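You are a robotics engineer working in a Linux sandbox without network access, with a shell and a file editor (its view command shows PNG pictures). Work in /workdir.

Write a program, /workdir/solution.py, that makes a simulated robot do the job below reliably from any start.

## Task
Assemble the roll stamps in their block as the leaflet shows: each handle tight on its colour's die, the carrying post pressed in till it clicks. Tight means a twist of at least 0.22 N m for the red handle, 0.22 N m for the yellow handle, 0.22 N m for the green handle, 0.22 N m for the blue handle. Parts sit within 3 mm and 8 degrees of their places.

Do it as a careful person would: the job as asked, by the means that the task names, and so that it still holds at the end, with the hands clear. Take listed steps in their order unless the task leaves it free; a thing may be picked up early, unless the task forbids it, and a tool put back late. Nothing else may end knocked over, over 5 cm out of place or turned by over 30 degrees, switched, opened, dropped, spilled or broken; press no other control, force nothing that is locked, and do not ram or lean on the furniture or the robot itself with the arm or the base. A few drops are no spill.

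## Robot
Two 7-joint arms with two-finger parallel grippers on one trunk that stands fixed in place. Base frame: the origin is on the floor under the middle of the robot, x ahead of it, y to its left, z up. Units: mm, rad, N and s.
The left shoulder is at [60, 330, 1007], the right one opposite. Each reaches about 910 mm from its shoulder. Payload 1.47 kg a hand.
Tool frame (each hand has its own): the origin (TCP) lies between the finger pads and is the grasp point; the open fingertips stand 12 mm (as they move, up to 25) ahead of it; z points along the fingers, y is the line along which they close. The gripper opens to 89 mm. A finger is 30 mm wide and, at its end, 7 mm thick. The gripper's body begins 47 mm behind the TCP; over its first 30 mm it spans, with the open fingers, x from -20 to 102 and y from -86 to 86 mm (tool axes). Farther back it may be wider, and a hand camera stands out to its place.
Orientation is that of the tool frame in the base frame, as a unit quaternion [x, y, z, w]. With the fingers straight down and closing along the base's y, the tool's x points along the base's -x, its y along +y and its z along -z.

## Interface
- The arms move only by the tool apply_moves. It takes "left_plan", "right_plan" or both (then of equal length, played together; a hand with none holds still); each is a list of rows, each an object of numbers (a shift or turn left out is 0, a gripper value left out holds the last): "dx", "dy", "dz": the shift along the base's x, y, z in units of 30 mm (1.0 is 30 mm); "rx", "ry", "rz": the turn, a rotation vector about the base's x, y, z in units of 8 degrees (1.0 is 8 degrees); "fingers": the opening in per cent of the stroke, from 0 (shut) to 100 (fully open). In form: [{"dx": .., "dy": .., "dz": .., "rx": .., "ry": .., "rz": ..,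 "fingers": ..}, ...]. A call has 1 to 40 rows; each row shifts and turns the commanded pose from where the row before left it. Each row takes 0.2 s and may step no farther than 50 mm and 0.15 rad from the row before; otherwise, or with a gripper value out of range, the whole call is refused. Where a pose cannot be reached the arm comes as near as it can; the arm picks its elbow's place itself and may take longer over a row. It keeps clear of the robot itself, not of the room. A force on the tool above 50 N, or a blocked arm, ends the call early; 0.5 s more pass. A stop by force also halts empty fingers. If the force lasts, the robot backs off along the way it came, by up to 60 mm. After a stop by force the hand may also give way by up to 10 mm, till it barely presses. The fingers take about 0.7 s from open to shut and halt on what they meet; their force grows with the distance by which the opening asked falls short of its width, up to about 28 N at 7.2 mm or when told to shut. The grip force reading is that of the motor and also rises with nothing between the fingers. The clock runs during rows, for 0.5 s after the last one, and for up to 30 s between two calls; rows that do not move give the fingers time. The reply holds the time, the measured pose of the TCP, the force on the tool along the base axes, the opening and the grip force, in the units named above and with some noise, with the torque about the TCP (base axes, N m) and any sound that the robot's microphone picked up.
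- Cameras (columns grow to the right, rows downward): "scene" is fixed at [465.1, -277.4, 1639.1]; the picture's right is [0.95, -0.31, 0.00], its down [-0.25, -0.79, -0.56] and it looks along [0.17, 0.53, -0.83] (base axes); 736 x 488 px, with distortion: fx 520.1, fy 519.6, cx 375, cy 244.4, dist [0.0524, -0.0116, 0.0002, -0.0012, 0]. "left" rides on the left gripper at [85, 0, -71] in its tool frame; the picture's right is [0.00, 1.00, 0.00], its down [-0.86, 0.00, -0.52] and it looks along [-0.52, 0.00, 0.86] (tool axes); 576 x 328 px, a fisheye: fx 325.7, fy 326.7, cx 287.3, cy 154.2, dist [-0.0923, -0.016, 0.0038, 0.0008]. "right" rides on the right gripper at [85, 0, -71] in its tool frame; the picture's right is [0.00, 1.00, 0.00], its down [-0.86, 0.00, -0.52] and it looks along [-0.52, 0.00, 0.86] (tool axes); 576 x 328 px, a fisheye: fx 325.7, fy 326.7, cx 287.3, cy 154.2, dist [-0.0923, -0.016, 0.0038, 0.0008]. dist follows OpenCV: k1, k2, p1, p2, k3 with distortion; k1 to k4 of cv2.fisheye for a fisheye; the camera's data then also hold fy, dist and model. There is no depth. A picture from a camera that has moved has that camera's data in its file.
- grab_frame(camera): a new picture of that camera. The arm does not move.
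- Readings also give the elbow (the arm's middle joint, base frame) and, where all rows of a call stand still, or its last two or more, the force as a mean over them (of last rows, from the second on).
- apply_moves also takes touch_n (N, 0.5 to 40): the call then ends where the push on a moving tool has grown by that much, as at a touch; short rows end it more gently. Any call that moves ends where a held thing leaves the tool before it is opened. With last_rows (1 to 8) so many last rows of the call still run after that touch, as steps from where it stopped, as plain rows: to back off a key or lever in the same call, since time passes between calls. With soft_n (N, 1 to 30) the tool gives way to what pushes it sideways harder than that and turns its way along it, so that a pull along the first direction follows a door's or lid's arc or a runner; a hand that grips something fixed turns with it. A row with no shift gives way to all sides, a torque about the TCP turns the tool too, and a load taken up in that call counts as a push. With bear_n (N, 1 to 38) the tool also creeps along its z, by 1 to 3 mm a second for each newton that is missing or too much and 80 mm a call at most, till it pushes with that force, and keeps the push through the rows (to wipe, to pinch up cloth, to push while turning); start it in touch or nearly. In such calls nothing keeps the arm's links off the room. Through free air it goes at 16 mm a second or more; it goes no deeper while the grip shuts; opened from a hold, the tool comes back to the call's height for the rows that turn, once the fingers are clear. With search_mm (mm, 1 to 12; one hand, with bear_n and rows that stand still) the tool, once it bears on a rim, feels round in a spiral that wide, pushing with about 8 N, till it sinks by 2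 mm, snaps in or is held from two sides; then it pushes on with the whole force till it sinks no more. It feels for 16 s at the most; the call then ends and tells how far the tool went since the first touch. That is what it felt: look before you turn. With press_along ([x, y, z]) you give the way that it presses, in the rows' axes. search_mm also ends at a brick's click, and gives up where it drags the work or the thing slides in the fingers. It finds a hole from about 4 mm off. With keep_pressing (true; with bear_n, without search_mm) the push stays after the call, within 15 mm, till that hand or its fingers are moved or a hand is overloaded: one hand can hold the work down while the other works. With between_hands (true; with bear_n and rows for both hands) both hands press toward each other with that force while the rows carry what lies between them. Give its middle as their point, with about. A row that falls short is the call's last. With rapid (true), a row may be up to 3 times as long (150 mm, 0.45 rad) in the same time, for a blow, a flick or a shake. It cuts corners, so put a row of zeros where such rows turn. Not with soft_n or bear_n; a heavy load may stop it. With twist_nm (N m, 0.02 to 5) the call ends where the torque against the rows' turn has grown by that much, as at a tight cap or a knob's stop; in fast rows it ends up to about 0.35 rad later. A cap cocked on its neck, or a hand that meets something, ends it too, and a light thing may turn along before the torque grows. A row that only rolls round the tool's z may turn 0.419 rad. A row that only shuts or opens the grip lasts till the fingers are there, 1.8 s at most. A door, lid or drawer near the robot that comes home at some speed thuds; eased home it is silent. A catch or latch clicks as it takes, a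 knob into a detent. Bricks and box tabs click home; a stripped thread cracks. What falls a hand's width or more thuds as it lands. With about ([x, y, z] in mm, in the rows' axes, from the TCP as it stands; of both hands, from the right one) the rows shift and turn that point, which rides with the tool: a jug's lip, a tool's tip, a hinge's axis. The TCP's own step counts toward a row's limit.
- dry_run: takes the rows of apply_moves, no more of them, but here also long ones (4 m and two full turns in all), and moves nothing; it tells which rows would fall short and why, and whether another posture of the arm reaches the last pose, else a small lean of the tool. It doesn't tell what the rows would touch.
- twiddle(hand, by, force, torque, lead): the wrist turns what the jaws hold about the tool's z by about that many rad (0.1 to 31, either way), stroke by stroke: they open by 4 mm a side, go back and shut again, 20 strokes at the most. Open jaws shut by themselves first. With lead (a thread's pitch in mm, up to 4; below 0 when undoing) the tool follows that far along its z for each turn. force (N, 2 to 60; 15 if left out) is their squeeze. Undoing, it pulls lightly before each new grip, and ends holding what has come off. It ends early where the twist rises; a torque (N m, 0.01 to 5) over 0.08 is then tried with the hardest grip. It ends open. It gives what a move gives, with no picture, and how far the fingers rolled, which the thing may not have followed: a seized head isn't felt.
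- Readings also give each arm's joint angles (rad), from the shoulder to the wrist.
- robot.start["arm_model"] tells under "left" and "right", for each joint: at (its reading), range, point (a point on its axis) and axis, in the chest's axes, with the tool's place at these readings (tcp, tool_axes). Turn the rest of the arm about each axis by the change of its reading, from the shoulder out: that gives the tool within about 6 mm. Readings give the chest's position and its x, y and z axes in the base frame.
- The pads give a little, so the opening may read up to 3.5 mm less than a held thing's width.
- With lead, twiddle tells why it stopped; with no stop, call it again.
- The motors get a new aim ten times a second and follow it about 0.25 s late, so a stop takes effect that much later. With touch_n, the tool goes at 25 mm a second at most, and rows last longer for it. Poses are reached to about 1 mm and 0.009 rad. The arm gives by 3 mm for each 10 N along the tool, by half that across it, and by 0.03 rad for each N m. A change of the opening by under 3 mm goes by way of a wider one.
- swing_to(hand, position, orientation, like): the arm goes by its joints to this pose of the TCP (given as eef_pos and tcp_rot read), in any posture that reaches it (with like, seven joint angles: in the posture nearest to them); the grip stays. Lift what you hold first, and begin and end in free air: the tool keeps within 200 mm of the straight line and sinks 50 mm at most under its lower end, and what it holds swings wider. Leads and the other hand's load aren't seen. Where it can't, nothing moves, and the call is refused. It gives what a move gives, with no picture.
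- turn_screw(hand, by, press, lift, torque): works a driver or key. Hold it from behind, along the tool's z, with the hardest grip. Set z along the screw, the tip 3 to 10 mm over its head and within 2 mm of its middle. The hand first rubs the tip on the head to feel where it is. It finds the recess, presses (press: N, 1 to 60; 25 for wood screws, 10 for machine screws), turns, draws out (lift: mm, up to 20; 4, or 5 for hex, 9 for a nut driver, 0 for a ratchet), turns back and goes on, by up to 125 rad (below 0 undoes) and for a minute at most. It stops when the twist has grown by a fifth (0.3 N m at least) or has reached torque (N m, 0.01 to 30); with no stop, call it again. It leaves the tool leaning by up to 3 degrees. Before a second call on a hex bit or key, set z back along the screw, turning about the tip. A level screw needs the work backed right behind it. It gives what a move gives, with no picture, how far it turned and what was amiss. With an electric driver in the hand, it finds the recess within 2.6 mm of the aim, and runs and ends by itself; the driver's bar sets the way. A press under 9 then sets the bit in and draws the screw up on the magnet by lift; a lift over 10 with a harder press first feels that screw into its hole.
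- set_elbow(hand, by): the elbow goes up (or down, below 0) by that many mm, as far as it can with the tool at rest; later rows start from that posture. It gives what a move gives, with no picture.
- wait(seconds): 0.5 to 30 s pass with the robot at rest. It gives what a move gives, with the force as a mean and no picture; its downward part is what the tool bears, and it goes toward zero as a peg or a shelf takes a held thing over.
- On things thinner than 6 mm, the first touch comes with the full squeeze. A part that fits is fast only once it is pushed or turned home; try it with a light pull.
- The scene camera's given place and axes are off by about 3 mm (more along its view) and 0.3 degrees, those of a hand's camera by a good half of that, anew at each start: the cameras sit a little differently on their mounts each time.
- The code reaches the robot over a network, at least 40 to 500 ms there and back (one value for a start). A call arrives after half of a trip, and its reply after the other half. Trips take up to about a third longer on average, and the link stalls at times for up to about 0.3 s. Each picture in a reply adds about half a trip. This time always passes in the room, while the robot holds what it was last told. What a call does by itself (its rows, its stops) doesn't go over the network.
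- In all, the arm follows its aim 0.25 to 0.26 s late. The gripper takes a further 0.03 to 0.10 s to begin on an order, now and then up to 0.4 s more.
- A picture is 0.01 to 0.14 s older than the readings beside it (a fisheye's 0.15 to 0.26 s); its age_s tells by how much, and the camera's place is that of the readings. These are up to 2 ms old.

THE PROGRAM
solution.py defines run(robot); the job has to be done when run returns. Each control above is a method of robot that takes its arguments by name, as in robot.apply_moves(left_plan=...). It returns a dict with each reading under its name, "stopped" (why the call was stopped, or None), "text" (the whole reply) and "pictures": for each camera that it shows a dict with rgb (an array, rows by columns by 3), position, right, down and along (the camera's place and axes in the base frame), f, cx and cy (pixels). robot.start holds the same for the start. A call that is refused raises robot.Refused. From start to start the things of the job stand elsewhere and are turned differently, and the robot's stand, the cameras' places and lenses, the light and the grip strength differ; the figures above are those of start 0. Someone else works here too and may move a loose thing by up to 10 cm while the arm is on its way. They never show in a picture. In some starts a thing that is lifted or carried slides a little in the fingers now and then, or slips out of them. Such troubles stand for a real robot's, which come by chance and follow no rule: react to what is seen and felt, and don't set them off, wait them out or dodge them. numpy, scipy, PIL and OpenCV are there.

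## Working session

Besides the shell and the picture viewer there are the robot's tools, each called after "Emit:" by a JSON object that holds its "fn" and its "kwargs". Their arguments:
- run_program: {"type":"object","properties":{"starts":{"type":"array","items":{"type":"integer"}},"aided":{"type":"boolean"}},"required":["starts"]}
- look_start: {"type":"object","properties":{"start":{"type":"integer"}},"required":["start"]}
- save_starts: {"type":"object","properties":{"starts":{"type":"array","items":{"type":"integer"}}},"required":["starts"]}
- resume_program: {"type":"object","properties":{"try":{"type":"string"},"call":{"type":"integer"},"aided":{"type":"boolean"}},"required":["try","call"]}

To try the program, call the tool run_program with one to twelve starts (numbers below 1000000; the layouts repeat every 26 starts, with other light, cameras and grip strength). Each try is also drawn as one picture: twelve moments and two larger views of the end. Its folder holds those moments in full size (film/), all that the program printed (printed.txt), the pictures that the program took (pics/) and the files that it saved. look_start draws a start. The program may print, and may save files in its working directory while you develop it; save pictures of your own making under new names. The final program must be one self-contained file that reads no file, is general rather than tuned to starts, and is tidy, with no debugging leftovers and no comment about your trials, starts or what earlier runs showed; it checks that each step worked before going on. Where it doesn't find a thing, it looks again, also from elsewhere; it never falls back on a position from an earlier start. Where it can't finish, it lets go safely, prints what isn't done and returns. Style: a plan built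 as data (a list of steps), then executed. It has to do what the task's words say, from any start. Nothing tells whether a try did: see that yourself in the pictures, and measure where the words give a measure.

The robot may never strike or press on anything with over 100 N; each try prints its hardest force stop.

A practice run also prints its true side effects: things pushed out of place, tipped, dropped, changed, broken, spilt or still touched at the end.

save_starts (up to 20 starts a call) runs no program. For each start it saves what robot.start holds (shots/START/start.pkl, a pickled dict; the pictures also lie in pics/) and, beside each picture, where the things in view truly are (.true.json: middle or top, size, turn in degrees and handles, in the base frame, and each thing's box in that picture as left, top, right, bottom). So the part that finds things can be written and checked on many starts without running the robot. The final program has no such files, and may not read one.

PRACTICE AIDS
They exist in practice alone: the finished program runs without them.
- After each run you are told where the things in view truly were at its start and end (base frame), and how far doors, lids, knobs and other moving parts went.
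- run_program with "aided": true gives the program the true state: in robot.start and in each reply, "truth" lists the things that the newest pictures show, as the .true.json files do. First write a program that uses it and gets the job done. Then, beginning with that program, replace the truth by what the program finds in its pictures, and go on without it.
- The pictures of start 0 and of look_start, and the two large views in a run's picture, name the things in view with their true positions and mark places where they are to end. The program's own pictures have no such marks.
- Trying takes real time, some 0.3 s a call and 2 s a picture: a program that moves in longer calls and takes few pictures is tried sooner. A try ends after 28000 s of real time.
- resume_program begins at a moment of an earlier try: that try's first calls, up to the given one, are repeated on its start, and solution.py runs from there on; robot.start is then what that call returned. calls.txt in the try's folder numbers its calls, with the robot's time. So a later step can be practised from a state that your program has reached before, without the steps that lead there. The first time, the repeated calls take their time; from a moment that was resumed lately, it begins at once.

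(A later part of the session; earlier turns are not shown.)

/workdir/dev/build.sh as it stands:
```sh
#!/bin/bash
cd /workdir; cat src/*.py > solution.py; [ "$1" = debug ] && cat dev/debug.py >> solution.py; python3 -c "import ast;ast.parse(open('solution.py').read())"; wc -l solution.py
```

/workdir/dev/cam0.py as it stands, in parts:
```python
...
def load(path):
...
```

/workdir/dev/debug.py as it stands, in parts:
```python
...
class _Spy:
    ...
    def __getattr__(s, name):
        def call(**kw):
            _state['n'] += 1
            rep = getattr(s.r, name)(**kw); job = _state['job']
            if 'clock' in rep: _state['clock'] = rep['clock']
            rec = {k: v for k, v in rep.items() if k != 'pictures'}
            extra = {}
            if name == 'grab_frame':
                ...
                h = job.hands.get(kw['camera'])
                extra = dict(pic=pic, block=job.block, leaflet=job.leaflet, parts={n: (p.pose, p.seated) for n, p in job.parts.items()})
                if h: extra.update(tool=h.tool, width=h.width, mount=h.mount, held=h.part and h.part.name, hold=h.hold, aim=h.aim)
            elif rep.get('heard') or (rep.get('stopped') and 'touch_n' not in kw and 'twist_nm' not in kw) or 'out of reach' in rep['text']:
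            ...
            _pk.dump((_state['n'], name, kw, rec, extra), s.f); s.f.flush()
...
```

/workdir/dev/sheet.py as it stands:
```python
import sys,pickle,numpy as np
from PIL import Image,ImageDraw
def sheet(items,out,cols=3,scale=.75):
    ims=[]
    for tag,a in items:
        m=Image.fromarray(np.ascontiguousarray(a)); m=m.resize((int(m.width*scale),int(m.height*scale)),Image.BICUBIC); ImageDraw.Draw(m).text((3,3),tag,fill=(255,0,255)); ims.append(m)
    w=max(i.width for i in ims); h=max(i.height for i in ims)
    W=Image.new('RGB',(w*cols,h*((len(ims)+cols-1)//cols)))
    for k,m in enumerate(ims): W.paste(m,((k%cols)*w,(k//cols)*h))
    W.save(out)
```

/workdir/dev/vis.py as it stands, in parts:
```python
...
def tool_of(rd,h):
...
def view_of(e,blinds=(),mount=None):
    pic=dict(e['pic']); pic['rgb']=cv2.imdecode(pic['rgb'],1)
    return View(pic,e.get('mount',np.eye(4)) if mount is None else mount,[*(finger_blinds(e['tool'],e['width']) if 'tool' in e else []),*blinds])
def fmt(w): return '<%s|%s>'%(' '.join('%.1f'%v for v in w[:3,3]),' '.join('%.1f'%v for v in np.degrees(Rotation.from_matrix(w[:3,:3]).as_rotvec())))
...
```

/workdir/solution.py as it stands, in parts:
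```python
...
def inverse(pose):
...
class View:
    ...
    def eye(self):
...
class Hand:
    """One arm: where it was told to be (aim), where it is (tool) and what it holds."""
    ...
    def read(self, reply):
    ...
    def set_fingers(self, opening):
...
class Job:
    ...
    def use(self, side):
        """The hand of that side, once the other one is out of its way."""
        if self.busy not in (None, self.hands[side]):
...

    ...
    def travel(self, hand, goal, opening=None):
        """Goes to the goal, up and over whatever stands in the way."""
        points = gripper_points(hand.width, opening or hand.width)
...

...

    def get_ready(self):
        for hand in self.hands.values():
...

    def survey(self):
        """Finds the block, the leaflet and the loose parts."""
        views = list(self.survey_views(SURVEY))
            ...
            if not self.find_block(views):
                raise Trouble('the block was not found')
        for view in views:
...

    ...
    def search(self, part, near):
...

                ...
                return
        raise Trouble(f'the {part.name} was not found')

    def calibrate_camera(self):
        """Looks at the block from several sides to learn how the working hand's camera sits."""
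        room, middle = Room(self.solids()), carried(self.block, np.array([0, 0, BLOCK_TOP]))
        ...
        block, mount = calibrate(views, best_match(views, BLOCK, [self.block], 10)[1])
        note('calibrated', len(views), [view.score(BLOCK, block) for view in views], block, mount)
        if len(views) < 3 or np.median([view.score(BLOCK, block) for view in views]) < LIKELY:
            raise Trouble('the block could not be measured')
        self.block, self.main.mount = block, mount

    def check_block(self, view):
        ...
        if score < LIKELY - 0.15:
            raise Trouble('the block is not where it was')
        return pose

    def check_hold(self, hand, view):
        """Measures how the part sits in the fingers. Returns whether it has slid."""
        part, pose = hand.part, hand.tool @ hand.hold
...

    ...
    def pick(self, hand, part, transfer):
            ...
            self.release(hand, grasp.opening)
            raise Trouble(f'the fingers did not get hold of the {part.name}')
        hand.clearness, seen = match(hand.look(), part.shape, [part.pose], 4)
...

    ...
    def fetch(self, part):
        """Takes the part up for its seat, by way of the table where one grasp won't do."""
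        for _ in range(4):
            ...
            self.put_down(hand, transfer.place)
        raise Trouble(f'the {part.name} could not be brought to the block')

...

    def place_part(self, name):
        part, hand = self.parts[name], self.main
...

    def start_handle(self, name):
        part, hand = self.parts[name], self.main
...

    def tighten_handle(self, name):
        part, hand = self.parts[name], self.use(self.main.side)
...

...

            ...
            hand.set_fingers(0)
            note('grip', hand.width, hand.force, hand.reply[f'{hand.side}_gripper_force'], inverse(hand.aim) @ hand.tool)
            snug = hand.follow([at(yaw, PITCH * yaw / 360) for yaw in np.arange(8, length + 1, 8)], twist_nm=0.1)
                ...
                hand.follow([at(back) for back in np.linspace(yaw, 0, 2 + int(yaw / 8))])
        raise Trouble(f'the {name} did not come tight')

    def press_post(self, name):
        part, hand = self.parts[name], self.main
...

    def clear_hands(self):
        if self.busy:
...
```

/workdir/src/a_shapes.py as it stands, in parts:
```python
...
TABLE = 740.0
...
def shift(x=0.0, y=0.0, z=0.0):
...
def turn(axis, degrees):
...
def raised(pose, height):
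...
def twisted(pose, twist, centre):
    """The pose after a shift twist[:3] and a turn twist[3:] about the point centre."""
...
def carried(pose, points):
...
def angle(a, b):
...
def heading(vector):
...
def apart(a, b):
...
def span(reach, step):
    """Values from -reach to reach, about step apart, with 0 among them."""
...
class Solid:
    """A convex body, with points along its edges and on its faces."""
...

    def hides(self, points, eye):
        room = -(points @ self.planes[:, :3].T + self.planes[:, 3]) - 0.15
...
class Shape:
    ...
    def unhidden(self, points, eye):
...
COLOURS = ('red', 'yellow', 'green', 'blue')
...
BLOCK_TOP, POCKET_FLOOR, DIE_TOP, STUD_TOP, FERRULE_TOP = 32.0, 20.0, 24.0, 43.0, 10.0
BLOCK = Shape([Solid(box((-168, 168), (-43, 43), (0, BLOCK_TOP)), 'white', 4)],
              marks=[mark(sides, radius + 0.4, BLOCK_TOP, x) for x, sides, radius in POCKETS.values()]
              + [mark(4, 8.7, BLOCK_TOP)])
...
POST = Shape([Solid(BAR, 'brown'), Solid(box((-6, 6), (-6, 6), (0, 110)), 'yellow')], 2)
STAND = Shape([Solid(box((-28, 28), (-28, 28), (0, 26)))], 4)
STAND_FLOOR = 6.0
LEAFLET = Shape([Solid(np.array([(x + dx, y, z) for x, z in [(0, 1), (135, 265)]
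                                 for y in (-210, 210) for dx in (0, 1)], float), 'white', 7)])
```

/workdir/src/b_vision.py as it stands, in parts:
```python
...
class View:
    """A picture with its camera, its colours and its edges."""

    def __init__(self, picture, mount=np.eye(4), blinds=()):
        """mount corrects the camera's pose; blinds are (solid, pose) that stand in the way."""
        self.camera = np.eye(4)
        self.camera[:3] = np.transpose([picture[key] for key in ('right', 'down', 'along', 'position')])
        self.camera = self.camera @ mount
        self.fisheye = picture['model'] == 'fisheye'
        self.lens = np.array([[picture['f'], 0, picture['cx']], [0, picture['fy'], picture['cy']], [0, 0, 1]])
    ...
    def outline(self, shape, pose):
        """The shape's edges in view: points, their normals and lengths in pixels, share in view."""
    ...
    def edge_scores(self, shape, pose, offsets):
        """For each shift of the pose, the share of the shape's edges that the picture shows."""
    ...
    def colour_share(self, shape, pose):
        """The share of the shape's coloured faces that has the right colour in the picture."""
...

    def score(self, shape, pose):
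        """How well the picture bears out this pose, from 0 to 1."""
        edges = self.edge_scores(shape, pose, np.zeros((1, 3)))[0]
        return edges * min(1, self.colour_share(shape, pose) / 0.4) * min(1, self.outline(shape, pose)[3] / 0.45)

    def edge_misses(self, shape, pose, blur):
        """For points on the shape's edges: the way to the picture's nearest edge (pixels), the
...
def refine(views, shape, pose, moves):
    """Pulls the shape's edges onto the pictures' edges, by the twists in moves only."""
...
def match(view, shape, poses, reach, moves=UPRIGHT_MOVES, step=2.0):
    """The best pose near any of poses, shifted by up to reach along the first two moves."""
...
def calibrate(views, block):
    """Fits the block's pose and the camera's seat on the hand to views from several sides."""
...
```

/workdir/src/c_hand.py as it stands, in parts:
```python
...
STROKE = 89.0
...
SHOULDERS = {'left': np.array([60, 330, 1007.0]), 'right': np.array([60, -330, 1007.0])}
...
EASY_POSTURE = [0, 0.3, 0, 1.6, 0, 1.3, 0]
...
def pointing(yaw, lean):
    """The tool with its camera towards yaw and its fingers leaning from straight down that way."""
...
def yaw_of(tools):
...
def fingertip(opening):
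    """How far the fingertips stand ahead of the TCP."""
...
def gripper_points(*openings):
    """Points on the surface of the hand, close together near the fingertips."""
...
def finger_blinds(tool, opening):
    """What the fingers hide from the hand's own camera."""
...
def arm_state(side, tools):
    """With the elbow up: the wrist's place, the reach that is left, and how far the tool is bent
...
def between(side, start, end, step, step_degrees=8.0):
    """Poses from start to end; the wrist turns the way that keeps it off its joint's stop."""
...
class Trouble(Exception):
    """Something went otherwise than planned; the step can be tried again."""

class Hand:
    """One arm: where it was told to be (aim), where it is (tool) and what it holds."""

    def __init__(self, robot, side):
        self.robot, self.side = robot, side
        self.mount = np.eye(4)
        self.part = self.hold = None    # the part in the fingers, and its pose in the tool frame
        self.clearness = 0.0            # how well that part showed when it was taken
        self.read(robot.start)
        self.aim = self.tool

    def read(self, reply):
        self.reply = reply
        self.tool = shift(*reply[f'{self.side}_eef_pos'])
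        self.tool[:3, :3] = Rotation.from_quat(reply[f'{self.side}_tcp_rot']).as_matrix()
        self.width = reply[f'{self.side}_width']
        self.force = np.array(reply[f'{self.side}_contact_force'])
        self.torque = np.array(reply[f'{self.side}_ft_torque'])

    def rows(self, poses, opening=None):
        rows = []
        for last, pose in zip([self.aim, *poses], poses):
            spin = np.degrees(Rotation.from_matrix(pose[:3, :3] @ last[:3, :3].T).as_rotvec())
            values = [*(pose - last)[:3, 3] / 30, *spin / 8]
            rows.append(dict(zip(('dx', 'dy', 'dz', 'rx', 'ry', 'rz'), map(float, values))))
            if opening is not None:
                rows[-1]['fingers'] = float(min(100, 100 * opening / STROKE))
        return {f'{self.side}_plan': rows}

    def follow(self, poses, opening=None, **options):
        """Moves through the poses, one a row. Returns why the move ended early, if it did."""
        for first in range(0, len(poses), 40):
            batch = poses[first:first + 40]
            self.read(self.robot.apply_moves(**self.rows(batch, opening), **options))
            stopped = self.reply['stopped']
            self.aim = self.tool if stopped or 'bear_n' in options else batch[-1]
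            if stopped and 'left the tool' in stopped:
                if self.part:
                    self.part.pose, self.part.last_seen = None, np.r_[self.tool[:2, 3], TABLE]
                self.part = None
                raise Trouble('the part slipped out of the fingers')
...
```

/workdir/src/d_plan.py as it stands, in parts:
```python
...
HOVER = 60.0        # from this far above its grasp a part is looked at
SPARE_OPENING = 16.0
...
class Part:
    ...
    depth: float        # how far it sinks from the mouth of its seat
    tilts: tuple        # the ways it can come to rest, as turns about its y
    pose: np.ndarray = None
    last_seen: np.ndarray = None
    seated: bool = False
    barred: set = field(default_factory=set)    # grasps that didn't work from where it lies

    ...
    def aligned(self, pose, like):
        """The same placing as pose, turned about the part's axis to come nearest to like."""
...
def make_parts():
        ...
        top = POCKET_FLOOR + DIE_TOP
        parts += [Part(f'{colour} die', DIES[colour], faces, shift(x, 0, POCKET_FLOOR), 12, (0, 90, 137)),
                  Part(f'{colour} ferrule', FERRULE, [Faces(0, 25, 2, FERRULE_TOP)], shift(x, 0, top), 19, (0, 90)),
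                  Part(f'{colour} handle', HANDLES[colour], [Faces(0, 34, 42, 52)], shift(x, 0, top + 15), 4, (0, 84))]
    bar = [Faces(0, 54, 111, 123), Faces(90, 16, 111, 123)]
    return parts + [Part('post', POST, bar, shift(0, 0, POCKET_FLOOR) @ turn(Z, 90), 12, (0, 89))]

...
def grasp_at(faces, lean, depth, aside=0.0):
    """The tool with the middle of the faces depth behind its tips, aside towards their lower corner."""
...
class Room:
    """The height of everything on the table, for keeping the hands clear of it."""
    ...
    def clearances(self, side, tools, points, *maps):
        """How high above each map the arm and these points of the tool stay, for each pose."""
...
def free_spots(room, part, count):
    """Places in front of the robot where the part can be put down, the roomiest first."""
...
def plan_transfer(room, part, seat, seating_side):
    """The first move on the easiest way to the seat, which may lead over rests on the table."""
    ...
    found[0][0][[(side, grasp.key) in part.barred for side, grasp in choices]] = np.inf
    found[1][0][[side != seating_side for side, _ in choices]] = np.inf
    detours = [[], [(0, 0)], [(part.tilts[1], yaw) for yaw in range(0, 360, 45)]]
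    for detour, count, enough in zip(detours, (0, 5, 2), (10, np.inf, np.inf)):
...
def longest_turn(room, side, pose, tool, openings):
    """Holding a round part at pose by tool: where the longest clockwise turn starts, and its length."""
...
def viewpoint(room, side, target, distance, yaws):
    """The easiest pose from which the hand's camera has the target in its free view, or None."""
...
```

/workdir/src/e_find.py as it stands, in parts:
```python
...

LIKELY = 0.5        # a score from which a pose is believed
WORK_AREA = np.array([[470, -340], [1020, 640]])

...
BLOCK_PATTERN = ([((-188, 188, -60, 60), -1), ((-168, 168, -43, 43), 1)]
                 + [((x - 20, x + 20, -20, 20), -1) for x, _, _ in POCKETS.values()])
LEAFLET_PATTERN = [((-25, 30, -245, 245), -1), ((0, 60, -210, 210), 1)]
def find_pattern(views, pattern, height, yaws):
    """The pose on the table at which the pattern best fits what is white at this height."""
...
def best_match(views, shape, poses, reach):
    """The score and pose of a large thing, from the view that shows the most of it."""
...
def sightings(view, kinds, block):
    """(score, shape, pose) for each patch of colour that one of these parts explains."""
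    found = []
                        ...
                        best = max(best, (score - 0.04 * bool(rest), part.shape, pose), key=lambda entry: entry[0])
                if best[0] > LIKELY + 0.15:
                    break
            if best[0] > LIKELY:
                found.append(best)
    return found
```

```bash
cd /workdir && python3 - <<'E'
exec(open('/workdir/dev/vis.py').read())
R=[]
for s in range(26):
    st=pickle.load(open(f'shots/{s}/start.pkl','rb'))
    for h in('left','right'):
        p=st['pictures'][h]; cam=np.eye(4); cam[:3]=np.transpose([p[k] for k in('right','down','along','position')])
        rel=inverse(tool_of(st,h))@cam; R.append(np.r_[rel[:3,3],rel[:3,2],p['f'],p['model']=='fisheye',p['rgb'].shape[1]])
R=np.array(R); print(R.min(0).round(3),R.max(0).round(3),sep='\n')
E
cat src/*.py > solution.py; cat >> solution.py <<'E'

def run(robot):
    h = Hand(robot, 'left'); out = []
    def show(tag): out.append('%s %s F%s t%.1f' % (tag, h.tool[:3, 3].round(1), h.force, h.reply['clock']))
    show('start')
    try:
        h.read(robot.swing_to(hand='left', position=h.tool[:3, 3].tolist(), like=robot.start['left_joint angles'], orientation=Rotation.from_matrix(h.tool[:3, :3]).as_quat().tolist()))
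    except robot.Refused as e: out.append(str(e)[:200])
    show('swing')
    h.set_fingers(57); show('open')
    h.read(robot.apply_moves(left_plan=[dict(dz=.5)] * 3 + [dict()])); show('up45')
    print('\n'.join(out))
E
```

```text
[ 83.6    -1.5   -71.6    -0.519  -0.003   0.855 325.7     1.    576.   ]
[ 86.4     1.5   -70.     -0.516   0.002   0.857 325.7     1.    576.   ]
```

Emit:
{"fn": "resume_program", "kwargs": {"try": "014_start3", "call": 59}}

```text
start 3: the program ran to its end; ended at 141 s after 3 calls; force stops 0; side effects: none; picture: runs/015_start3/film.png
truly, at the start (base frame, mm): marble stamp block middle [719.0, 165.0, 756.0], turned -77.0 degrees; red kaiser die middle [789.0, 398.0, 761.0], turned -60.0 degrees; ferrule middle [693.0, 392.0, 745.0], turned -28.0 degrees; yellow cross die middle [700.0, 528.0, 761.0], turned -67.0 degrees; ferrule middle [596.0, 272.0, 745.0], turned -7.0 degrees; green star die middle [869.0, 492.0, 761.0], turned -27.0 degrees; ferrule middle [593.0, 135.0, 745.0], turned -30.0 degrees; blue flower die middle [592.0, 375.0, 761.0], turned 5.0 degrees; ferrule middle [584.0, 44.0, 745.0], turned 15.0 degrees; red handle middle [701.0, -151.0, 770.0], turned -23.0 degrees; yellow handle middle [614.0, -70.0, 770.0], turned 22.0 degrees; green handle middle [729.0, -63.0, 770.0], turned 35.0 degrees; blue handle middle [607.0, -146.0, 770.0], turned -13.0 degrees; carrying post middle [880.0, -106.0, 808.0], turned -90.0 degrees
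truly, at the end (base frame, mm): marble stamp block middle [718.0, 165.0, 756.0], turned -77.0 degrees; red kaiser die middle [693.0, 290.0, 781.0], turned -77.0 degrees; ferrule middle [693.0, 392.0, 745.0], turned -28.0 degrees; ferrule middle [596.0, 272.0, 745.0], turned -7.0 degrees; green star die middle [869.0, 492.0, 761.0], turned -27.0 degrees; ferrule middle [593.0, 135.0, 745.0], turned -30.0 degrees; blue flower die middle [592.0, 375.0, 761.0], turned 5.0 degrees; ferrule middle [584.0, 44.0, 745.0], turned 15.0 degrees; red handle middle [701.0, -151.0, 770.0], turned -23.0 degrees; yellow handle middle [614.0, -70.0, 770.0], turned 22.0 degrees; green handle middle [729.0, -63.0, 770.0], turned 35.0 degrees; blue handle middle [607.0, -146.0, 770.0], turned -13.0 degrees; leaflet middle [1008.0, 176.0, 873.0], turned -84.0 degrees; green mailer left front ear middle [566.0, -486.0, 741.0], turned to -0.0 degrees (shut 90.0, open 0.0); green mailer left wall top middle [650.0, -442.0, 741.0], turned to 0.0 degrees (shut 90.0, open 0.0); green mailer left inner wall middle [650.0, -409.0, 741.0], turned to 0.0 degrees (shut 90.0, open 0.0)
truly, parts that move: green mailer left front ear turns from 90 (shut) to 0 (open) degrees: -0 at the start, -0 to -0 on the way, -0 at the end; green mailer left wall top turns from 90 (shut) to 0 (open) degrees: 0 at the start, 0 to 0 on the way, 0 at the end; green mailer left inner wall turns from 90 (shut) to 0 (open) degrees: 0 at the start, 0 to 0 on the way, 0 at the end
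start [707.2 217.1 797.4] F[-10.3  -0.9  11.3] t136.9
swing [707.2 216.9 797.5] F[-0.8  0.   0.3] t138.1
open [707.2 216.9 797.5] F[-0.5 -0.5 -0.6] t139.4
up45 [707.6 217.3 841.8] F[-0.1  1.1  0.7] t141.1
```

```bash
cd /workdir && python3 - <<'E'
def sub(p, old, new, count=1):
    s=open(p).read(); assert old in s, (p, old[:60]); open(p,'w').write(s.replace(old,new,count))
def block(p, start, end, new):
    s=open(p).read(); a=s.index(start); b=s.index(end,a) if end else len(s); open(p,'w').write(s[:a]+new+s[b:])

# ---- shapes
p='src/a_shapes.py'
sub(p,'''    def hides(self, points, eye):''','''    def placed(self, pose):
        return Solid(carried(pose, self.corners), self.colour)

    def hides(self, points, eye):''')

# ---- vision
p='src/b_vision.py'
sub(p,'''    def __init__(self, picture, mount=np.eye(4), blinds=()):
        """mount corrects the camera's pose; blinds are (solid, pose) that stand in the way."""
        self.camera = np.eye(4)
        self.camera[:3] = np.transpose([picture[key] for key in ('right', 'down', 'along', 'position')])
        self.camera = self.camera @ mount
''','''    def __init__(self, picture, camera, blinds=()):
        """camera is the camera's pose; blinds are (solid, pose) that stand in the way."""
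        self.camera = camera
''')
sub(p,'''    def score(self, shape, pose):
        """How well the picture bears out this pose, from 0 to 1."""
        edges = self.edge_scores(shape, pose, np.zeros((1, 3)))[0]
        return edges * min(1, self.colour_share(shape, pose) / 0.4) * min(1, self.outline(shape, pose)[3] / 0.45)
''','''    def score(self, shape, pose):
        """How well the picture bears out this pose, from 0 to 1."""
        edges = self.edge_scores(shape, pose, np.zeros((1, 3)))[0]
        _, _, lengths, share = self.outline(shape, pose)
        return edges * min(1, self.colour_share(shape, pose) / 0.4) * min(1, max(share / 0.45, lengths.sum() / 300))
''')

# ---- hand
p='src/c_hand.py'
block(p,'class Hand:',None,'''class Hand:
    """One arm: where it was told to be (aim), where it is (tool) and what it holds."""

    def __init__(self, robot, side):
        self.robot, self.side = robot, side
        self.read(robot.start)
        self.aim = self.tool
        camera = np.eye(4)
        camera[:3] = np.transpose([robot.start['pictures'][side][key] for key in ('right', 'down', 'along', 'position')])
        self.mount = inverse(self.tool) @ camera
        self.part = self.hold = None    # the part in the fingers, and its pose in the tool frame
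        self.seeming = None             # the pose in the tool frame that fits its picture best

    def read(self, reply):
        self.reply = reply
        self.tool = shift(*reply[f'{self.side}_eef_pos'])
        self.tool[:3, :3] = Rotation.from_quat(reply[f'{self.side}_tcp_rot']).as_matrix()
        self.width = reply[f'{self.side}_width']
        self.joints = list(reply[f'{self.side}_joint angles'])
        self.force = np.array(reply[f'{self.side}_contact_force'])
        self.torque = np.array(reply[f'{self.side}_ft_torque'])

    @property
    def turned_over(self):
        return abs(self.joints[4]) > 1.9 or self.joints[5] < 0

    def rows(self, poses, opening=None):
        rows = []
        for last, pose in zip([self.aim, *poses], poses):
            spin = np.degrees(Rotation.from_matrix(pose[:3, :3] @ last[:3, :3].T).as_rotvec())
            values = [*(pose - last)[:3, 3] / 30, *spin / 8]
            rows.append(dict(zip(('dx', 'dy', 'dz', 'rx', 'ry', 'rz'), map(float, values))))
            if opening is not None:
                rows[-1]['fingers'] = float(min(100, 100 * opening / STROKE))
        return {f'{self.side}_plan': rows}

    def follow(self, poses, opening=None, **options):
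        """Moves through the poses, one a row. Returns why the move ended early, if it did."""
        for first in range(0, len(poses), 40):
            batch = poses[first:first + 40]
            self.read(self.robot.apply_moves(**self.rows(batch, opening), **options))
            stopped = self.reply['stopped']
            self.aim = self.tool if stopped else batch[-1]
            if stopped and 'left the tool' in stopped:
                raise Slip('the part slipped out of the fingers')
            if stopped and not options:
                raise Trouble(f'the {self.side} arm was stopped')
            if stopped:
                return stopped
        return None

    def go(self, goal, opening=None, step=30, via=()):
        """Goes through free air to the goal, and once more if it hasn't quite arrived."""
        corners = [self.aim, *via, goal]
        poses = [pose for start, end in zip(corners, corners[1:]) for pose in between(self.side, start, end, step)]
        self.follow([*poses, goal], opening)
        if apart(self.tool, goal) > 2.5:
            self.relax()
            self.follow([*between(self.side, self.aim, goal, step), goal])
        if apart(self.tool, goal) > 5:
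            raise Trouble(f'the {self.side} arm fell short')

    def rise(self, height):
        """Goes straight up, as far as the arm's reach allows."""
        heights = [step for step in np.linspace(0, height, 10) if arm_state(self.side, raised(self.aim, step))[1] > 1]
        self.go(raised(self.aim, max(heights, default=0)), step=15)

    def lower(self, goal, touch):
        """Goes slowly down to the goal, or till the tool touches. Returns the height that is left."""
        self.follow(between(self.side, self.aim, goal, 2), touch_n=touch)
        return self.tool[2, 3] - goal[2, 3]

    def bear_down(self, poses, force, **options):
        """Moves through the poses while pushing down. Returns the sound that was heard, if any."""
        self.follow(poses, bear_n=force, press_along=[0, 0, -1], **options)
        heard = self.reply.get('heard')
        self.relax()
        return heard

    def set_fingers(self, opening):
        self.follow([self.aim], opening)

    def swing(self, goal, posture=EASY_POSTURE):
        self.read(self.robot.swing_to(hand=self.side, position=goal[:3, 3].tolist(), like=posture,
                                      orientation=Rotation.from_matrix(goal[:3, :3]).as_quat().tolist()))
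        self.aim = goal

    def relax(self):
        """Makes the pose that the tool has the one it is told to have."""
        self.swing(self.tool, self.joints)

    def look(self, blinds=()):
        picture = self.robot.grab_frame(camera=self.side)['pictures'][self.side]
        return View(picture, self.tool @ self.mount, [*finger_blinds(self.tool, self.width), *blinds])


''')
sub(p,'''class Hand:''','''class Slip(Trouble):
    """The held part has fallen out of the fingers."""


class Hand:''')

# ---- plan
p='src/d_plan.py'
sub(p,'''    tilts: tuple        # the ways it can come to rest, as turns about its y
''','''    tilts: tuple        # the ways it can come to rest, as turns about its y
    easy_lean: float    # up to this lean of the fingers it can be well seen and guided
''')
sub(p,"12, (0, 90, 137)),","12, (0, 90, 137), 25),")
sub(p,"19, (0, 90)),","19, (0, 90), 25),")
sub(p,"4, (0, 84))]","4, (0, 84), 15)]")
sub(p,"12, (0, 89))]","12, (0, 89), 20)]")
sub(p,'''    found[1][0][[side != seating_side for side, _ in choices]] = np.inf
''','''    found[1][0][:] += [(max(0, abs(grasp.key[1]) - part.easy_lean) / 5) ** 2 if side == seating_side else np.inf
                       for side, grasp in choices]
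''')
E
grep -n "key\b\|\.key" src/d_plan.py src/f_job.py
```

```text
src/d_plan.py:64:    key: tuple
src/d_plan.py:161:    return sorted(chosen, key=lambda spot: abs(spot[1] - 0.6 * part.pose[1, 3]))[:count]
src/d_plan.py:178:    found[0][0][[(side, grasp.key) in part.barred for side, grasp in choices]] = np.inf
src/d_plan.py:179:    found[1][0][:] += [(max(0, abs(grasp.key[1]) - part.easy_lean) / 5) ** 2 if side == seating_side else np.inf
src/d_plan.py:201:    run = max(runs, key=len, default=[0])
src/f_job.py:90:        self.main = self.hands[min(SHOULDERS, key=lambda side: np.linalg.norm(self.block[:3, 3] - SHOULDERS[side]))]
src/f_job.py:96:            poses = [min(poses, key=lambda pose: angle(pose[:3, 0], self.block[:3, 0]))]
src/f_job.py:97:        score, pose = max((best_match(views, BLOCK, [pose], 8) for pose in poses), key=lambda result: result[0])
src/f_job.py:119:        for score, shape, pose in sorted(found, key=lambda entry: -entry[0]):
src/f_job.py:136:                for side in sorted(tools, key=lambda side: self.hands[side] is not self.busy):
src/f_job.py:179:            score, seen = max((score, seen), match(view, part.shape, tipped, 24, moves, 3), key=lambda result: result[0])
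src/f_job.py:203:            part.barred.add((hand.side, grasp.key))
src/f_job.py:278:            note('plan', part.name, transfer.side, transfer.grasp.key, transfer.final, transfer.pick, transfer.place)
src/f_job.py:317:        tool, start, length = max(strokes, key=lambda stroke: min(stroke[2], 200) - angle(stroke[0][:3, 2], -Z))
```

```bash
cd /workdir && python3 - <<'E'
def sub(p, old, new, count=1):
    s=open(p).read(); assert old in s, (p, old[:60]); open(p,'w').write(s.replace(old,new,count))
sub('src/c_hand.py','''        self.robot, self.side = robot, side
        self.read(robot.start)
''','''        self.robot, self.side = robot, side
        self.sounds = []
        self.read(robot.start)
''')
sub('src/c_hand.py','''        self.torque = np.array(reply[f'{self.side}_ft_torque'])
''','''        self.torque = np.array(reply[f'{self.side}_ft_torque'])
        if reply.get('heard'):
            self.sounds.append(str(reply['heard']))
''')
sub('src/c_hand.py','''        """Moves through the poses while pushing down. Returns the sound that was heard, if any."""
        self.follow(poses, bear_n=force, press_along=[0, 0, -1], **options)
        heard = self.reply.get('heard')
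        self.relax()
        return heard
''','''        """Moves through the poses while pushing down."""
        self.follow(poses, bear_n=force, press_along=[0, 0, -1], **options)
        self.relax()
''')
sub('src/d_plan.py','''    pose: np.ndarray = None
    last_seen: np.ndarray = None
''','''    pose: np.ndarray = None
    last_seen: np.ndarray = None
    certainty: float = 0.0
''')
sub('src/e_find.py','''    """(score, shape, pose) for each patch of colour that one of these parts explains."""''','''    """(score, shape, pose, eye) for each patch of colour that one of these parts explains."""''')
sub('src/e_find.py','''                found.append(best)''','''                found.append((*best, view.eye))''')
sub('src/e_find.py','''LIKELY = 0.5        # a score from which a pose is believed
''','''DOUBTFUL, LIKELY, SURE = 0.35, 0.5, 0.62    # scores of a pose in a picture
''')
sub('src/e_find.py',"if best[0] > LIKELY + 0.15:","if best[0] > SURE:")
E
cat > src/f_job.py <<'E'
# ---------------------------------------------------------------- the job

PARKED = {side: shift(500, 1.3 * shoulder[1], 1060) @ pointing(0, 0) for side, shoulder in SHOULDERS.items()}
SURVEY = [('right', 600, -80, 0, 32), ('right', 780, -60, 0, 42),      # hand, x, y, yaw, lean
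          ('left', 600, 460, 0, 32), ('left', 790, 450, 0, 42), ('left', 790, 200, 0, 42), ('left', 610, 200, 0, 35)]
SECOND_SURVEY = [('left', 620, 90, -30, 25), ('left', 740, 260, -10, 30), ('left', 640, 350, 40, 20),
                 ('left', 740, 500, 20, 30), ('right', 720, -40, 25, 30), ('right', 620, -190, -20, 25)]
CALIBRATION = [(210, (130, 110, 90)), (200, (70, 50)), (290, (0,)),     # distance, yaws to choose from
               (170, (0,)), (200, (-70, -50)), (210, (-130, -110, -90))]
SURVEY_HEIGHT = 985.0
TRAVEL_GAP = 22.0
PITCH, THREAD_LENGTH = 1.3, 5.0
SNUG, TIGHT = 0.1, (0.30, 0.27, 0.245)     # N m; the highest that the pads can pass on is used


def note(*words):
    pass


class Job:
    def __init__(self, robot):
        self.robot = robot
        self.hands = {side: Hand(robot, side) for side in SHOULDERS}
        self.parts = {part.name: part for part in make_parts()}
        self.block = self.leaflet = self.stand = None
        self.main = None            # the hand that works at the block
        self.busy = None            # the hand that is out over the table
        self.phantoms = []          # places where a closer look did not show the part
        self.block_doubted = self.block_confirmed = False

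    @property
    def loose(self):
        return [part for part in self.parts.values() if not part.seated]

    @property
    def seated(self):
        return [part for part in self.parts.values() if part.seated]

    def solids(self, parts):
        """(solid, pose) for the fixed things and for these parts, as far as they are known."""
        things = [(BLOCK, self.block), (LEAFLET, self.leaflet), (STAND, self.stand)]
        things += [(part.shape, part.pose) for part in parts]
        return [(solid, pose) for shape, pose in things if pose is not None for solid in shape.solids]

    def room(self, without=None):
        return Room(self.solids(part for part in self.parts.values() if part is not without))

    def assembly(self):
        """The shape of the block with what is seated in it."""
        return Shape(BLOCK.solids + [solid.placed(inverse(self.block) @ part.pose)
                                     for part in self.seated for solid in part.shape.solids], marks=BLOCK.marks)

    # ------------------------------------------------------------ moving about

    def use(self, side):
        """The hand of that side, once the other one is out of its way."""
        if self.busy is not self.hands[side]:
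            self.clear_hands()
        self.busy = self.hands[side]
        return self.busy

    def travel(self, hand, goal, opening=None):
        """Goes to the goal, up and over whatever stands in the way."""
        points = gripper_points(hand.width, opening or hand.width)
        if hand.part:
            points = np.vstack([points, carried(hand.hold, hand.part.shape.skin)])
        room = self.room(without=hand.part)
        way = np.array([hand.aim, *between(hand.side, hand.aim, goal, 10, 4)])
        lack = TRAVEL_GAP - room.clearances(hand.side, way, points, room.wide)[0]
        level = (way[:, 2, 3] + lack).max()
        via = [raised(pose, max(0, level - pose[2, 3])) for pose in (hand.aim, goal)] if lack.max() > 0 else []
        hand.go(goal, opening, via=via)

    def look_from(self, side, tool):
        hand = self.use(side)
        self.travel(hand, tool, STROKE)
        return hand.look()

    def survey_views(self, stations):
        for side, x, y, yaw, lean in stations:
            yield self.look_from(side, shift(x, y, SURVEY_HEIGHT) @ pointing(yaw, lean))

    def closer_views(self):
        """Views of the places where parts are unsure or were last seen, then of all the table."""
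        for part, (distance, yaw) in product(self.loose, [(230, 0), (300, 45)]):
            near = part.last_seen if part.pose is None else carried(part.pose, part.shape.middle)
            if part.certainty < SURE and near is not None:
                tools = {side: viewpoint(self.room(), side, near, distance, [yaw, -yaw]) for side in SHOULDERS}
                sides = [side for side in SHOULDERS if tools[side] is not None]
                if sides:
                    side = min(sides, key=lambda side: self.hands[side] is not self.busy)
                    yield self.look_from(side, tools[side])
        yield from self.survey_views(SECOND_SURVEY)

    # ------------------------------------------------------------ seeing where things are

    def find_block(self, views):
        rough = find_pattern(views, BLOCK_PATTERN, TABLE + BLOCK_TOP, np.arange(0, 180, 3))
        poses = [rough, rough @ turn(Z, 180)]
        if self.block is not None:
            poses = [min(poses, key=lambda pose: angle(pose[:3, 0], self.block[:3, 0]))]
        shape = self.assembly()
        score, pose = max((best_match(views, shape, [pose], 8) for pose in poses), key=lambda result: result[0])
        note('block', score, pose)
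        if score > DOUBTFUL:
            self.move_block(pose)
        return score > DOUBTFUL

    def move_block(self, pose):
        for part in self.seated:
            part.pose = pose @ inverse(self.block) @ part.pose
        self.block = pose

    def measure_block(self, view):
        """Measures the block anew from close by."""
        score, pose = match(view, self.assembly(), [self.block], 3)
        note('measure block', score, inverse(self.block) @ pose)
        if score > DOUBTFUL:
            self.move_block(pose)
        elif not self.block_confirmed:
            self.block_doubted = True
            raise Trouble('the block is not where it was')

    def sightings_in(self, view):
        view.blinds += [(solid, pose) for solid, pose in self.solids(self.seated) if pose is not self.stand]
        return sightings(view, {part.shape: part for part in self.loose}.values(), self.block)

    def assign(self, found):
        """Gives each loose part the pose of its best sighting, or none."""
        def belief(score, shape, pose, _):
            middle = carried(pose, shape.middle)
            return score - 0.2 * sum(np.linalg.norm(middle - phantom) < 12 for phantom in self.phantoms)

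        def explained(point, eye, gap):
            return any(np.linalg.norm(carried(other.pose, other.shape.skin) - point, axis=1).min() < gap
                       or not other.shape.unhidden(*(carried(inverse(other.pose), p) for p in (point[None], eye)))[0]
                       for other in self.parts.values() if other.pose is not None)

        for part in self.loose:
            part.pose, part.certainty = None, 0.0
        for sighting in sorted(found, key=lambda sighting: -belief(*sighting)):
            _, shape, pose, eye = sighting
            middle = carried(pose, shape.middle)
            part = next((part for part in self.loose if part.shape is shape and part.pose is None), None)
            if part and not explained(middle, eye, 0.3 * np.ptp(shape.corners[:, 0]) + 6):
                if part.last_seen is not None and np.linalg.norm(middle - part.last_seen) > 8:
                    part.barred = set()
                if shape is POST and pose[2, 2] > 0.9:
                    self.stand = pose if self.stand is None else self.stand
                    pose = raised(pose, STAND_FLOOR * (apart(pose, self.stand) < 15))
                part.pose, part.certainty = pose, belief(*sighting)

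    def sight(self, hand, part, reach):
        """Measures from close by where the part lies. Returns the view."""
        pose, middle = part.pose, carried(part.pose, part.shape.middle)
        view = hand.look()
        score, seen = match(view, part.shape, [twisted(pose, np.r_[0, 0, 0, 0, 0, yaw], middle) for yaw in (0, -6, 6)], reach)
        note('sight', part.name, score, inverse(pose) @ part.aligned(seen, pose))
        if score < LIKELY - 0.08:
            part.pose = None
            self.phantoms.append(middle)
            raise Trouble(f'the {part.name} is not where it was seen')
        part.pose = part.aligned(seen, pose)
        return view

    def check_hold(self, hand, view):
        """Measures how the part sits in the fingers. Returns whether it has slid."""
        shape, pose = hand.part.shape, hand.tool @ hand.seeming
        pads = carried(hand.tool, fingertip(hand.width) * Z - 8 * Z)
        slides = np.array([np.r_[-Z, 0, 0, 0], np.r_[np.cross(hand.tool[:3, 1], carried(pose, shape.middle) - pads) * np.pi / 180, hand.tool[:3, 1]]])
        tries = [twisted(pose, np.array([down, pitch]) @ slides, carried(pose, shape.middle))
                 for down, pitch in product(np.arange(-1, 9, 0.7), span(10, 1.5))]
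        seen = refine([view], shape, max(tries, key=lambda pose: view.edge_scores(shape, pose, np.zeros((1, 3)))[0]), slides)
        expected = match(view, shape, [pose], 0.3, np.c_[hand.tool[:3, :2].T, np.zeros((2, 3))])
        score, before = view.score(shape, seen), max(view.score(shape, pose), expected[0] * (apart(expected[1], pose) < 0.7))
        change = np.linalg.norm(carried(seen, shape.corners) - carried(pose, shape.corners), axis=1).max()
        note('hold', hand.part.name, before, score, change, inverse(pose) @ seen)
        if max(score, before) < DOUBTFUL:
            raise Trouble(f'the {hand.part.name} does not show in the fingers')
        slid = change > 1.5 and score > before + 0.1
        if slid:
            hand.hold = inverse(hand.tool) @ seen @ inverse(hand.seeming) @ hand.hold
            hand.seeming = inverse(hand.tool) @ seen
        return slid

    def check_seated(self, hand, part):
        """Looks whether the part that was just let go sits in its place."""
        view = hand.look(self.solids(other for other in self.seated if other.pose[2, 3] > part.pose[2, 3] - 1))
        sunk = [Solid(corners, solid.colour) for solid in part.shape.solids
                for corners in [np.maximum(solid.corners, [-np.inf, -np.inf, BLOCK_TOP - part.seat[2, 3]])]]
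        view.blinds = view.blinds[:6] + view.blinds[7:]
        score, seen = match(view, Shape(sunk, marks=part.shape.marks), [part.pose], 1.5)
        note('seated', part.name, score, inverse(part.pose) @ part.aligned(seen, part.pose))
        if score < LIKELY - 0.08 or apart(seen, part.pose) > 2.5:
            part.pose, part.last_seen = None, carried(part.pose, part.shape.middle)
            raise Trouble(f'the {part.name} does not sit in its place')
        part.seated, self.block_confirmed = True, False

    # ------------------------------------------------------------ taking and putting

    def pick(self, hand, part, transfer):
        grasp = transfer.grasp
        part.pose = transfer.pick @ inverse(grasp.tool)
        self.travel(hand, raised(transfer.pick, HOVER), grasp.opening)
        self.sight(hand, part, 8)
        hand.go(raised(part.pose @ grasp.tool, 24), step=15)
        self.sight(hand, part, 4)
        if hand.lower(part.pose @ grasp.tool, 6) < 2.5:
            hand.set_fingers(0)
        try:
            if abs(hand.width - grasp.width + 1) > 3.5:
                part.pose = None
                part.barred.add((hand.side, grasp.key))
                raise Trouble(f'the fingers did not get hold of the {part.name}')
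            view = self.sight(hand, part, 4)
        except Trouble:
            self.release(hand, grasp.opening)
            raise
        hand.part, hand.hold = part, inverse(hand.tool) @ part.pose
        hand.seeming = inverse(hand.tool) @ refine([view], part.shape, part.pose, np.eye(6)[[0, 1, 2, 5]])
        note('picked', part.name, hand.width, hand.hold, inverse(hand.hold) @ hand.seeming)

    def release(self, hand, opening):
        hand.set_fingers(opening)
        hand.part = None
        hand.rise(45)

    def bring_over(self, hand, place, gap):
        """Carries the held part to gap above the place and makes sure how it is held. Returns the view."""
        room = self.room(without=hand.part)
        for first in (True, False, False):
            goal = place @ inverse(hand.hold)
            if np.isinf(room.costs(hand.side, goal[None], [hand.width, hand.width + 8], gap, -3.5)[0]):
                raise Trouble(f'the {hand.part.name} sits badly in the fingers')
            if first and apart(hand.aim, goal) > gap + 6:
                self.travel(hand, raised(goal, gap + 15))
            hand.go(raised(goal, gap), step=10)
            view = hand.look()
            if not self.check_hold(hand, view):
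                break
        view.blinds += [(solid, hand.tool @ hand.hold) for solid in hand.part.shape.solids]
        return view

    def put_down(self, hand, place):
        part = hand.part
        self.bring_over(hand, place, 12)
        hand.lower(raised(place @ inverse(hand.hold), -4), 2.5)
        part.pose, part.barred = place, set()
        self.release(hand, hand.width + SPARE_OPENING)

    def insert(self, hand, part, place):
        """Lowers the held part into or onto its seat. Returns whether it sank in; it is still held."""
        for _ in range(3):
            self.measure_block(self.bring_over(hand, part.aligned(self.block @ part.seat, place), part.depth + 7))
            part.pose = part.aligned(self.block @ part.seat, place)
            goal = part.pose @ inverse(hand.hold)
            hand.go(raised(goal, part.depth + 6), step=10)
            left = hand.lower(raised(goal, -2), 4) - 2
            note('lowered', part.name, left, hand.force, inverse(goal) @ hand.tool)
            if left > part.depth - 2:
                if self.check_hold(hand, hand.look()):
                    continue
                hand.bear_down([hand.aim] * 5, 8, search_mm=4)
            elif left > 1.5:
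                hand.lower(raised(goal, -3), 10)
            note('sunk', hand.tool[2, 3] - goal[2, 3], inverse(goal) @ hand.tool)
            if hand.tool[2, 3] - goal[2, 3] < part.depth - 2:
                return True
        return False

    def fetch(self, part):
        """Takes the part up for its seat, by way of the table where one grasp won't do."""
        for _ in range(4):
            if part.pose is None:
                raise Trouble(f'the {part.name} was not found')
            part.last_seen = carried(part.pose, part.shape.middle)
            transfer = plan_transfer(self.room(without=part), part, self.block @ part.seat, self.main.side)
            note('plan', part.name, transfer.side, transfer.grasp.key, transfer.final, transfer.pick, transfer.place)
            hand = self.use(transfer.side)
            self.pick(hand, part, transfer)
            if transfer.final:
                return transfer.place
            self.put_down(hand, transfer.place)
        raise Trouble(f'the {part.name} could not be brought to the block')

    def put_aside(self, hand):
        """Sets the held part down on a free spot, tilted as it is now."""
        part, room = hand.part, self.room(without=hand.part)
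        part.pose = hand.tool @ hand.hold
        places = []
        for spot, yaw in product(free_spots(room, part, 6), range(0, 360, 20)):
            pose = turn(Z, yaw) @ part.pose
            middle, lowest = carried(pose, part.shape.middle), carried(pose, part.shape.corners)[:, 2].min()
            places.append(shift(*spot - [middle[0], middle[1], lowest]) @ pose)
        costs = room.costs(hand.side, np.array(places) @ inverse(hand.hold), [hand.width, hand.width + SPARE_OPENING], least=-2)
        self.travel(hand, raised(places[costs.argmin()] @ inverse(hand.hold), 25))
        hand.lower(raised(hand.aim, -32), 2.5)
        part.pose, part.last_seen = None, carried(places[costs.argmin()], part.shape.middle)
        self.release(hand, hand.width + SPARE_OPENING)

    # ------------------------------------------------------------ the steps

    def get_ready(self):
        for hand in self.hands.values():
            hand.swing(PARKED[hand.side])

    def survey(self):
        """Finds the block, the leaflet and the loose parts."""
        views = list(self.survey_views(SURVEY))
        if not self.find_block(views):
            views += self.survey_views(SECOND_SURVEY)
            if not self.find_block(views):
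                raise Trouble('the block was not found')
        self.block_confirmed, self.block_doubted = self.block_doubted, False
        self.main = self.main or self.hands[min(SHOULDERS, key=lambda side: np.linalg.norm(self.block[:3, 3] - SHOULDERS[side]))]
        if self.leaflet is None:
            for view in views:
                view.blinds += self.solids([])
            self.leaflet = best_match(views, LEAFLET, [find_pattern(views, LEAFLET_PATTERN, TABLE, span(50, 2.5))], 12)[1]
        found = [sighting for view in views for sighting in self.sightings_in(view)]
        self.assign(found)
        closer = self.closer_views()
        while min(part.certainty for part in self.loose) < SURE and (view := next(closer, None)):
            note('unsure', [(part.name, part.certainty) for part in self.loose if part.certainty < SURE])
            found += self.sightings_in(view)
            self.assign(found)
        for part in self.loose:
            note('found', part.name, part.certainty, part.pose)

    def calibrate_camera(self):
        """Looks at the block from several sides to learn how the working hand's camera sits."""
        room, middle = self.room(), carried(self.block, np.array([0, 0, BLOCK_TOP]))
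        stations = [viewpoint(room, self.main.side, middle, distance, yaws) for distance, yaws in CALIBRATION]
        views = [self.look_from(self.main.side, tool) for tool in stations if tool is not None]
        block, correction = calibrate(views, best_match(views, BLOCK, [self.block], 10)[1])
        note('calibrated', len(views), [view.score(BLOCK, block) for view in views], block, correction)
        if len(views) < 3 or min(view.score(BLOCK, block) for view in views) < LIKELY:
            self.block_doubted = True
            raise Trouble('the block could not be measured')
        self.block, self.main.mount = block, self.main.mount @ correction

    def place_part(self, name):
        part, hand = self.parts[name], self.main
        place = self.fetch(part)
        hand.sounds.clear()
        if not self.insert(hand, part, place):
            raise Trouble(f'the {name} did not go into its seat')
        self.release(hand, hand.width + 12)
        self.check_seated(hand, part)

    def start_handle(self, name):
        """Sets the handle on its stud and turns it, pressing lightly, till the thread has taken."""
        part, hand = self.parts[name], self.main
        place = self.fetch(part)
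        start, length = longest_turn(self.room(without=part), hand.side, place, inverse(hand.hold), [hand.width, hand.width + 12])
        spare = max(0, length - 140) / 2
        self.insert(hand, part, place @ turn(Z, start - spare))
        pose = hand.aim @ hand.hold
        hand.bear_down([pose @ turn(Z, -yaw) @ inverse(hand.hold) for yaw in np.arange(0, length - 2 * spare + 1, 6)], 5)
        note('started', length, inverse(part.pose) @ hand.tool @ hand.hold, hand.force)
        self.release(hand, hand.width + 12)
        self.check_seated(hand, part)

    def tighten_handle(self, name):
        """Turns the handle stroke by stroke till it is snug, then up to the twist asked for."""
        part, hand = self.parts[name], self.use(self.main.side)
        faces, opening = part.faces[0], part.faces[0].width + 11
        room, pose = self.room(without=part), raised(self.block @ part.seat, -THREAD_LENGTH / 2)
        tools = [grasp_at(faces, lean, fingertip(faces.width)) for lean in range(0, 46, 5)]
        strokes = [(tool, *longest_turn(room, hand.side, raised(pose, -2), tool, [faces.width, opening])) for tool in tools]
        tool, start, length = max(strokes, key=lambda stroke: min(stroke[2], 200) - angle(stroke[0][:3, 2], -Z))
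        note('stroke', name, angle(tool[:3, 2], -Z), start, length)

        def at(yaw, sunk=0.0):
            return raised(pose, -sunk) @ turn(Z, start - yaw) @ tool

        def stroke(most, step, twist):
            """One grip and turn, and back with open fingers. Returns whether the twist was reached."""
            hand.set_fingers(0)
            note('grip', hand.width, hand.force, hand.reply[f'{hand.side}_gripper_force'], inverse(hand.aim) @ hand.tool)
            if abs(hand.width - faces.width) > 4:
                self.release(hand, opening)
                raise Trouble(f'the fingers did not get hold of the {name}')
            stopped = hand.follow([at(yaw, PITCH * yaw / 360) for yaw in np.arange(step, most + 1, step)], twist_nm=twist)
            turned = (yaw_of(at(0)) - yaw_of(hand.tool) + 20) % 360 - 20
            note('turned', turned, twist, stopped and stopped[:60], hand.force, hand.torque)
            hand.set_fingers(opening)
            hand.follow([at(yaw) for yaw in np.linspace(turned, 0, 2 + int(abs(turned) / 8))])
            return bool(stopped)

        self.travel(hand, raised(at(0), 45), opening)
        hand.go(at(0), step=10)
        snug = any(stroke(length, 8, SNUG) for _ in range(int(2 * 360 * THREAD_LENGTH / PITCH / length)))
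        tight = snug and any(stroke(min(length, 44), 2, twist) for twist in TIGHT)
        hand.rise(45)
        if not tight:
            raise Trouble(f'the {name} did not come tight')
        part.pose = raised(self.block @ part.seat, -THREAD_LENGTH)

    def press_post(self, name):
        """Presses on the post's bar with the shut fingers, unless it has clicked already."""
        part, hand = self.parts[name], self.use(self.main.side)
        if not hand.sounds:
            top = carried(part.pose, part.shape.corners[:, 2].max() * Z)
            tools = np.array([shift(*top) @ pointing(heading(part.pose[:3, 0]) + yaw, lean) @ shift(z=-fingertip(0))
                              for yaw, lean in product(range(0, 360, 90), range(0, 21, 5))])
            tool = tools[self.room(without=part).costs(hand.side, tools, [0], 25).argmin()]
            self.travel(hand, raised(tool, 25), 0)
            hand.set_fingers(0)
            hand.lower(raised(tool, -3), 4)
            hand.bear_down([hand.aim] * 12, 20)
            note('pressed', hand.sounds, inverse(tool) @ hand.tool)
            hand.rise(30)
        if not hand.sounds:
            raise Trouble('the post did not click')

    def clear_hands(self):
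        hand = self.busy
        if hand:
            self.travel(hand, PARKED[hand.side])
            hand.swing(PARKED[hand.side])
            self.busy = None

    def recover(self, trouble):
        """Frees the working hand and looks around, so that the step can be tried again."""
        hand = self.busy
        if hand:
            hand.relax()
            if hand.part and (isinstance(trouble, Slip) or hand.width < 3):
                hand.part.pose, hand.part.last_seen, hand.part = None, np.r_[hand.tool[:2, 3], TABLE], None
            hand.rise(40)
            if hand.turned_over:
                hand.rise(SURVEY_HEIGHT - hand.tool[2, 3])
                hand.swing(hand.aim)
            if hand.part:
                self.put_aside(hand)
        if self.main and (self.block_doubted or any(part.pose is None for part in self.loose)):
            self.survey()


PLAN = ([('get_ready',), ('survey',), ('calibrate_camera',)]
        + [('place_part', f'{colour} die') for colour in COLOURS]
        + [('place_part', f'{colour} ferrule') for colour in COLOURS]
        + [(action, f'{colour} handle') for colour in COLOURS for action in ('start_handle', 'tighten_handle')]
        + [('place_part', 'post'), ('press_post', 'post'), ('clear_hands',)])
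TRIES = 8


def run(robot):
    job = Job(robot)
    for number, (action, *arguments) in enumerate(PLAN):
        trouble = None
        for _ in range(TRIES):
            try:
                note('STEP', action, *arguments)
                if trouble:
                    job.recover(trouble)
                getattr(job, action)(*arguments)
                break
            except (Trouble, robot.Refused) as error:
                note('TROUBLE', error)
                trouble = error
        else:
            print(f'Stopped, as {trouble}. Not done:', '; '.join(' '.join(step) for step in PLAN[number:]))
            return
E
python3 - <<'E'
def sub(p, old, new, count=1):
    s=open(p).read(); assert old in s, (p, old[:60]); open(p,'w').write(s.replace(old,new,count))
p='/workdir/src/f_job.py'
sub(p,'''        view = hand.look(self.solids(other for other in self.seated if other.pose[2, 3] > part.pose[2, 3] - 1))
        sunk = [Solid(corners, solid.colour) for solid in part.shape.solids
                for corners in [np.maximum(solid.corners, [-np.inf, -np.inf, BLOCK_TOP - part.seat[2, 3]])]]
        view.blinds = view.blinds[:6] + view.blinds[7:]
        score, seen = match(view, Shape(sunk, marks=part.shape.marks), [part.pose], 1.5)
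''','''        score, seen = match(hand.look(self.solids(self.seated)), part.shape, [part.pose], 1.5)
''')
sub('/workdir/dev/vis.py',"return View(pic,e.get('mount',np.eye(4)) if mount is None else mount,","return View(pic,e['tool']@(e['mount'] if mount is None else mount),")
sub('/workdir/dev/debug.py',"hold=h.hold, aim=h.aim)","hold=h.hold, aim=h.aim, seeming=h.seeming)")
E
dev/build.sh debug; python3 -c "
exec(open('/workdir/dev/vis.py').read()); print('ok')"
```

```text
1365 solution.py
ok
```

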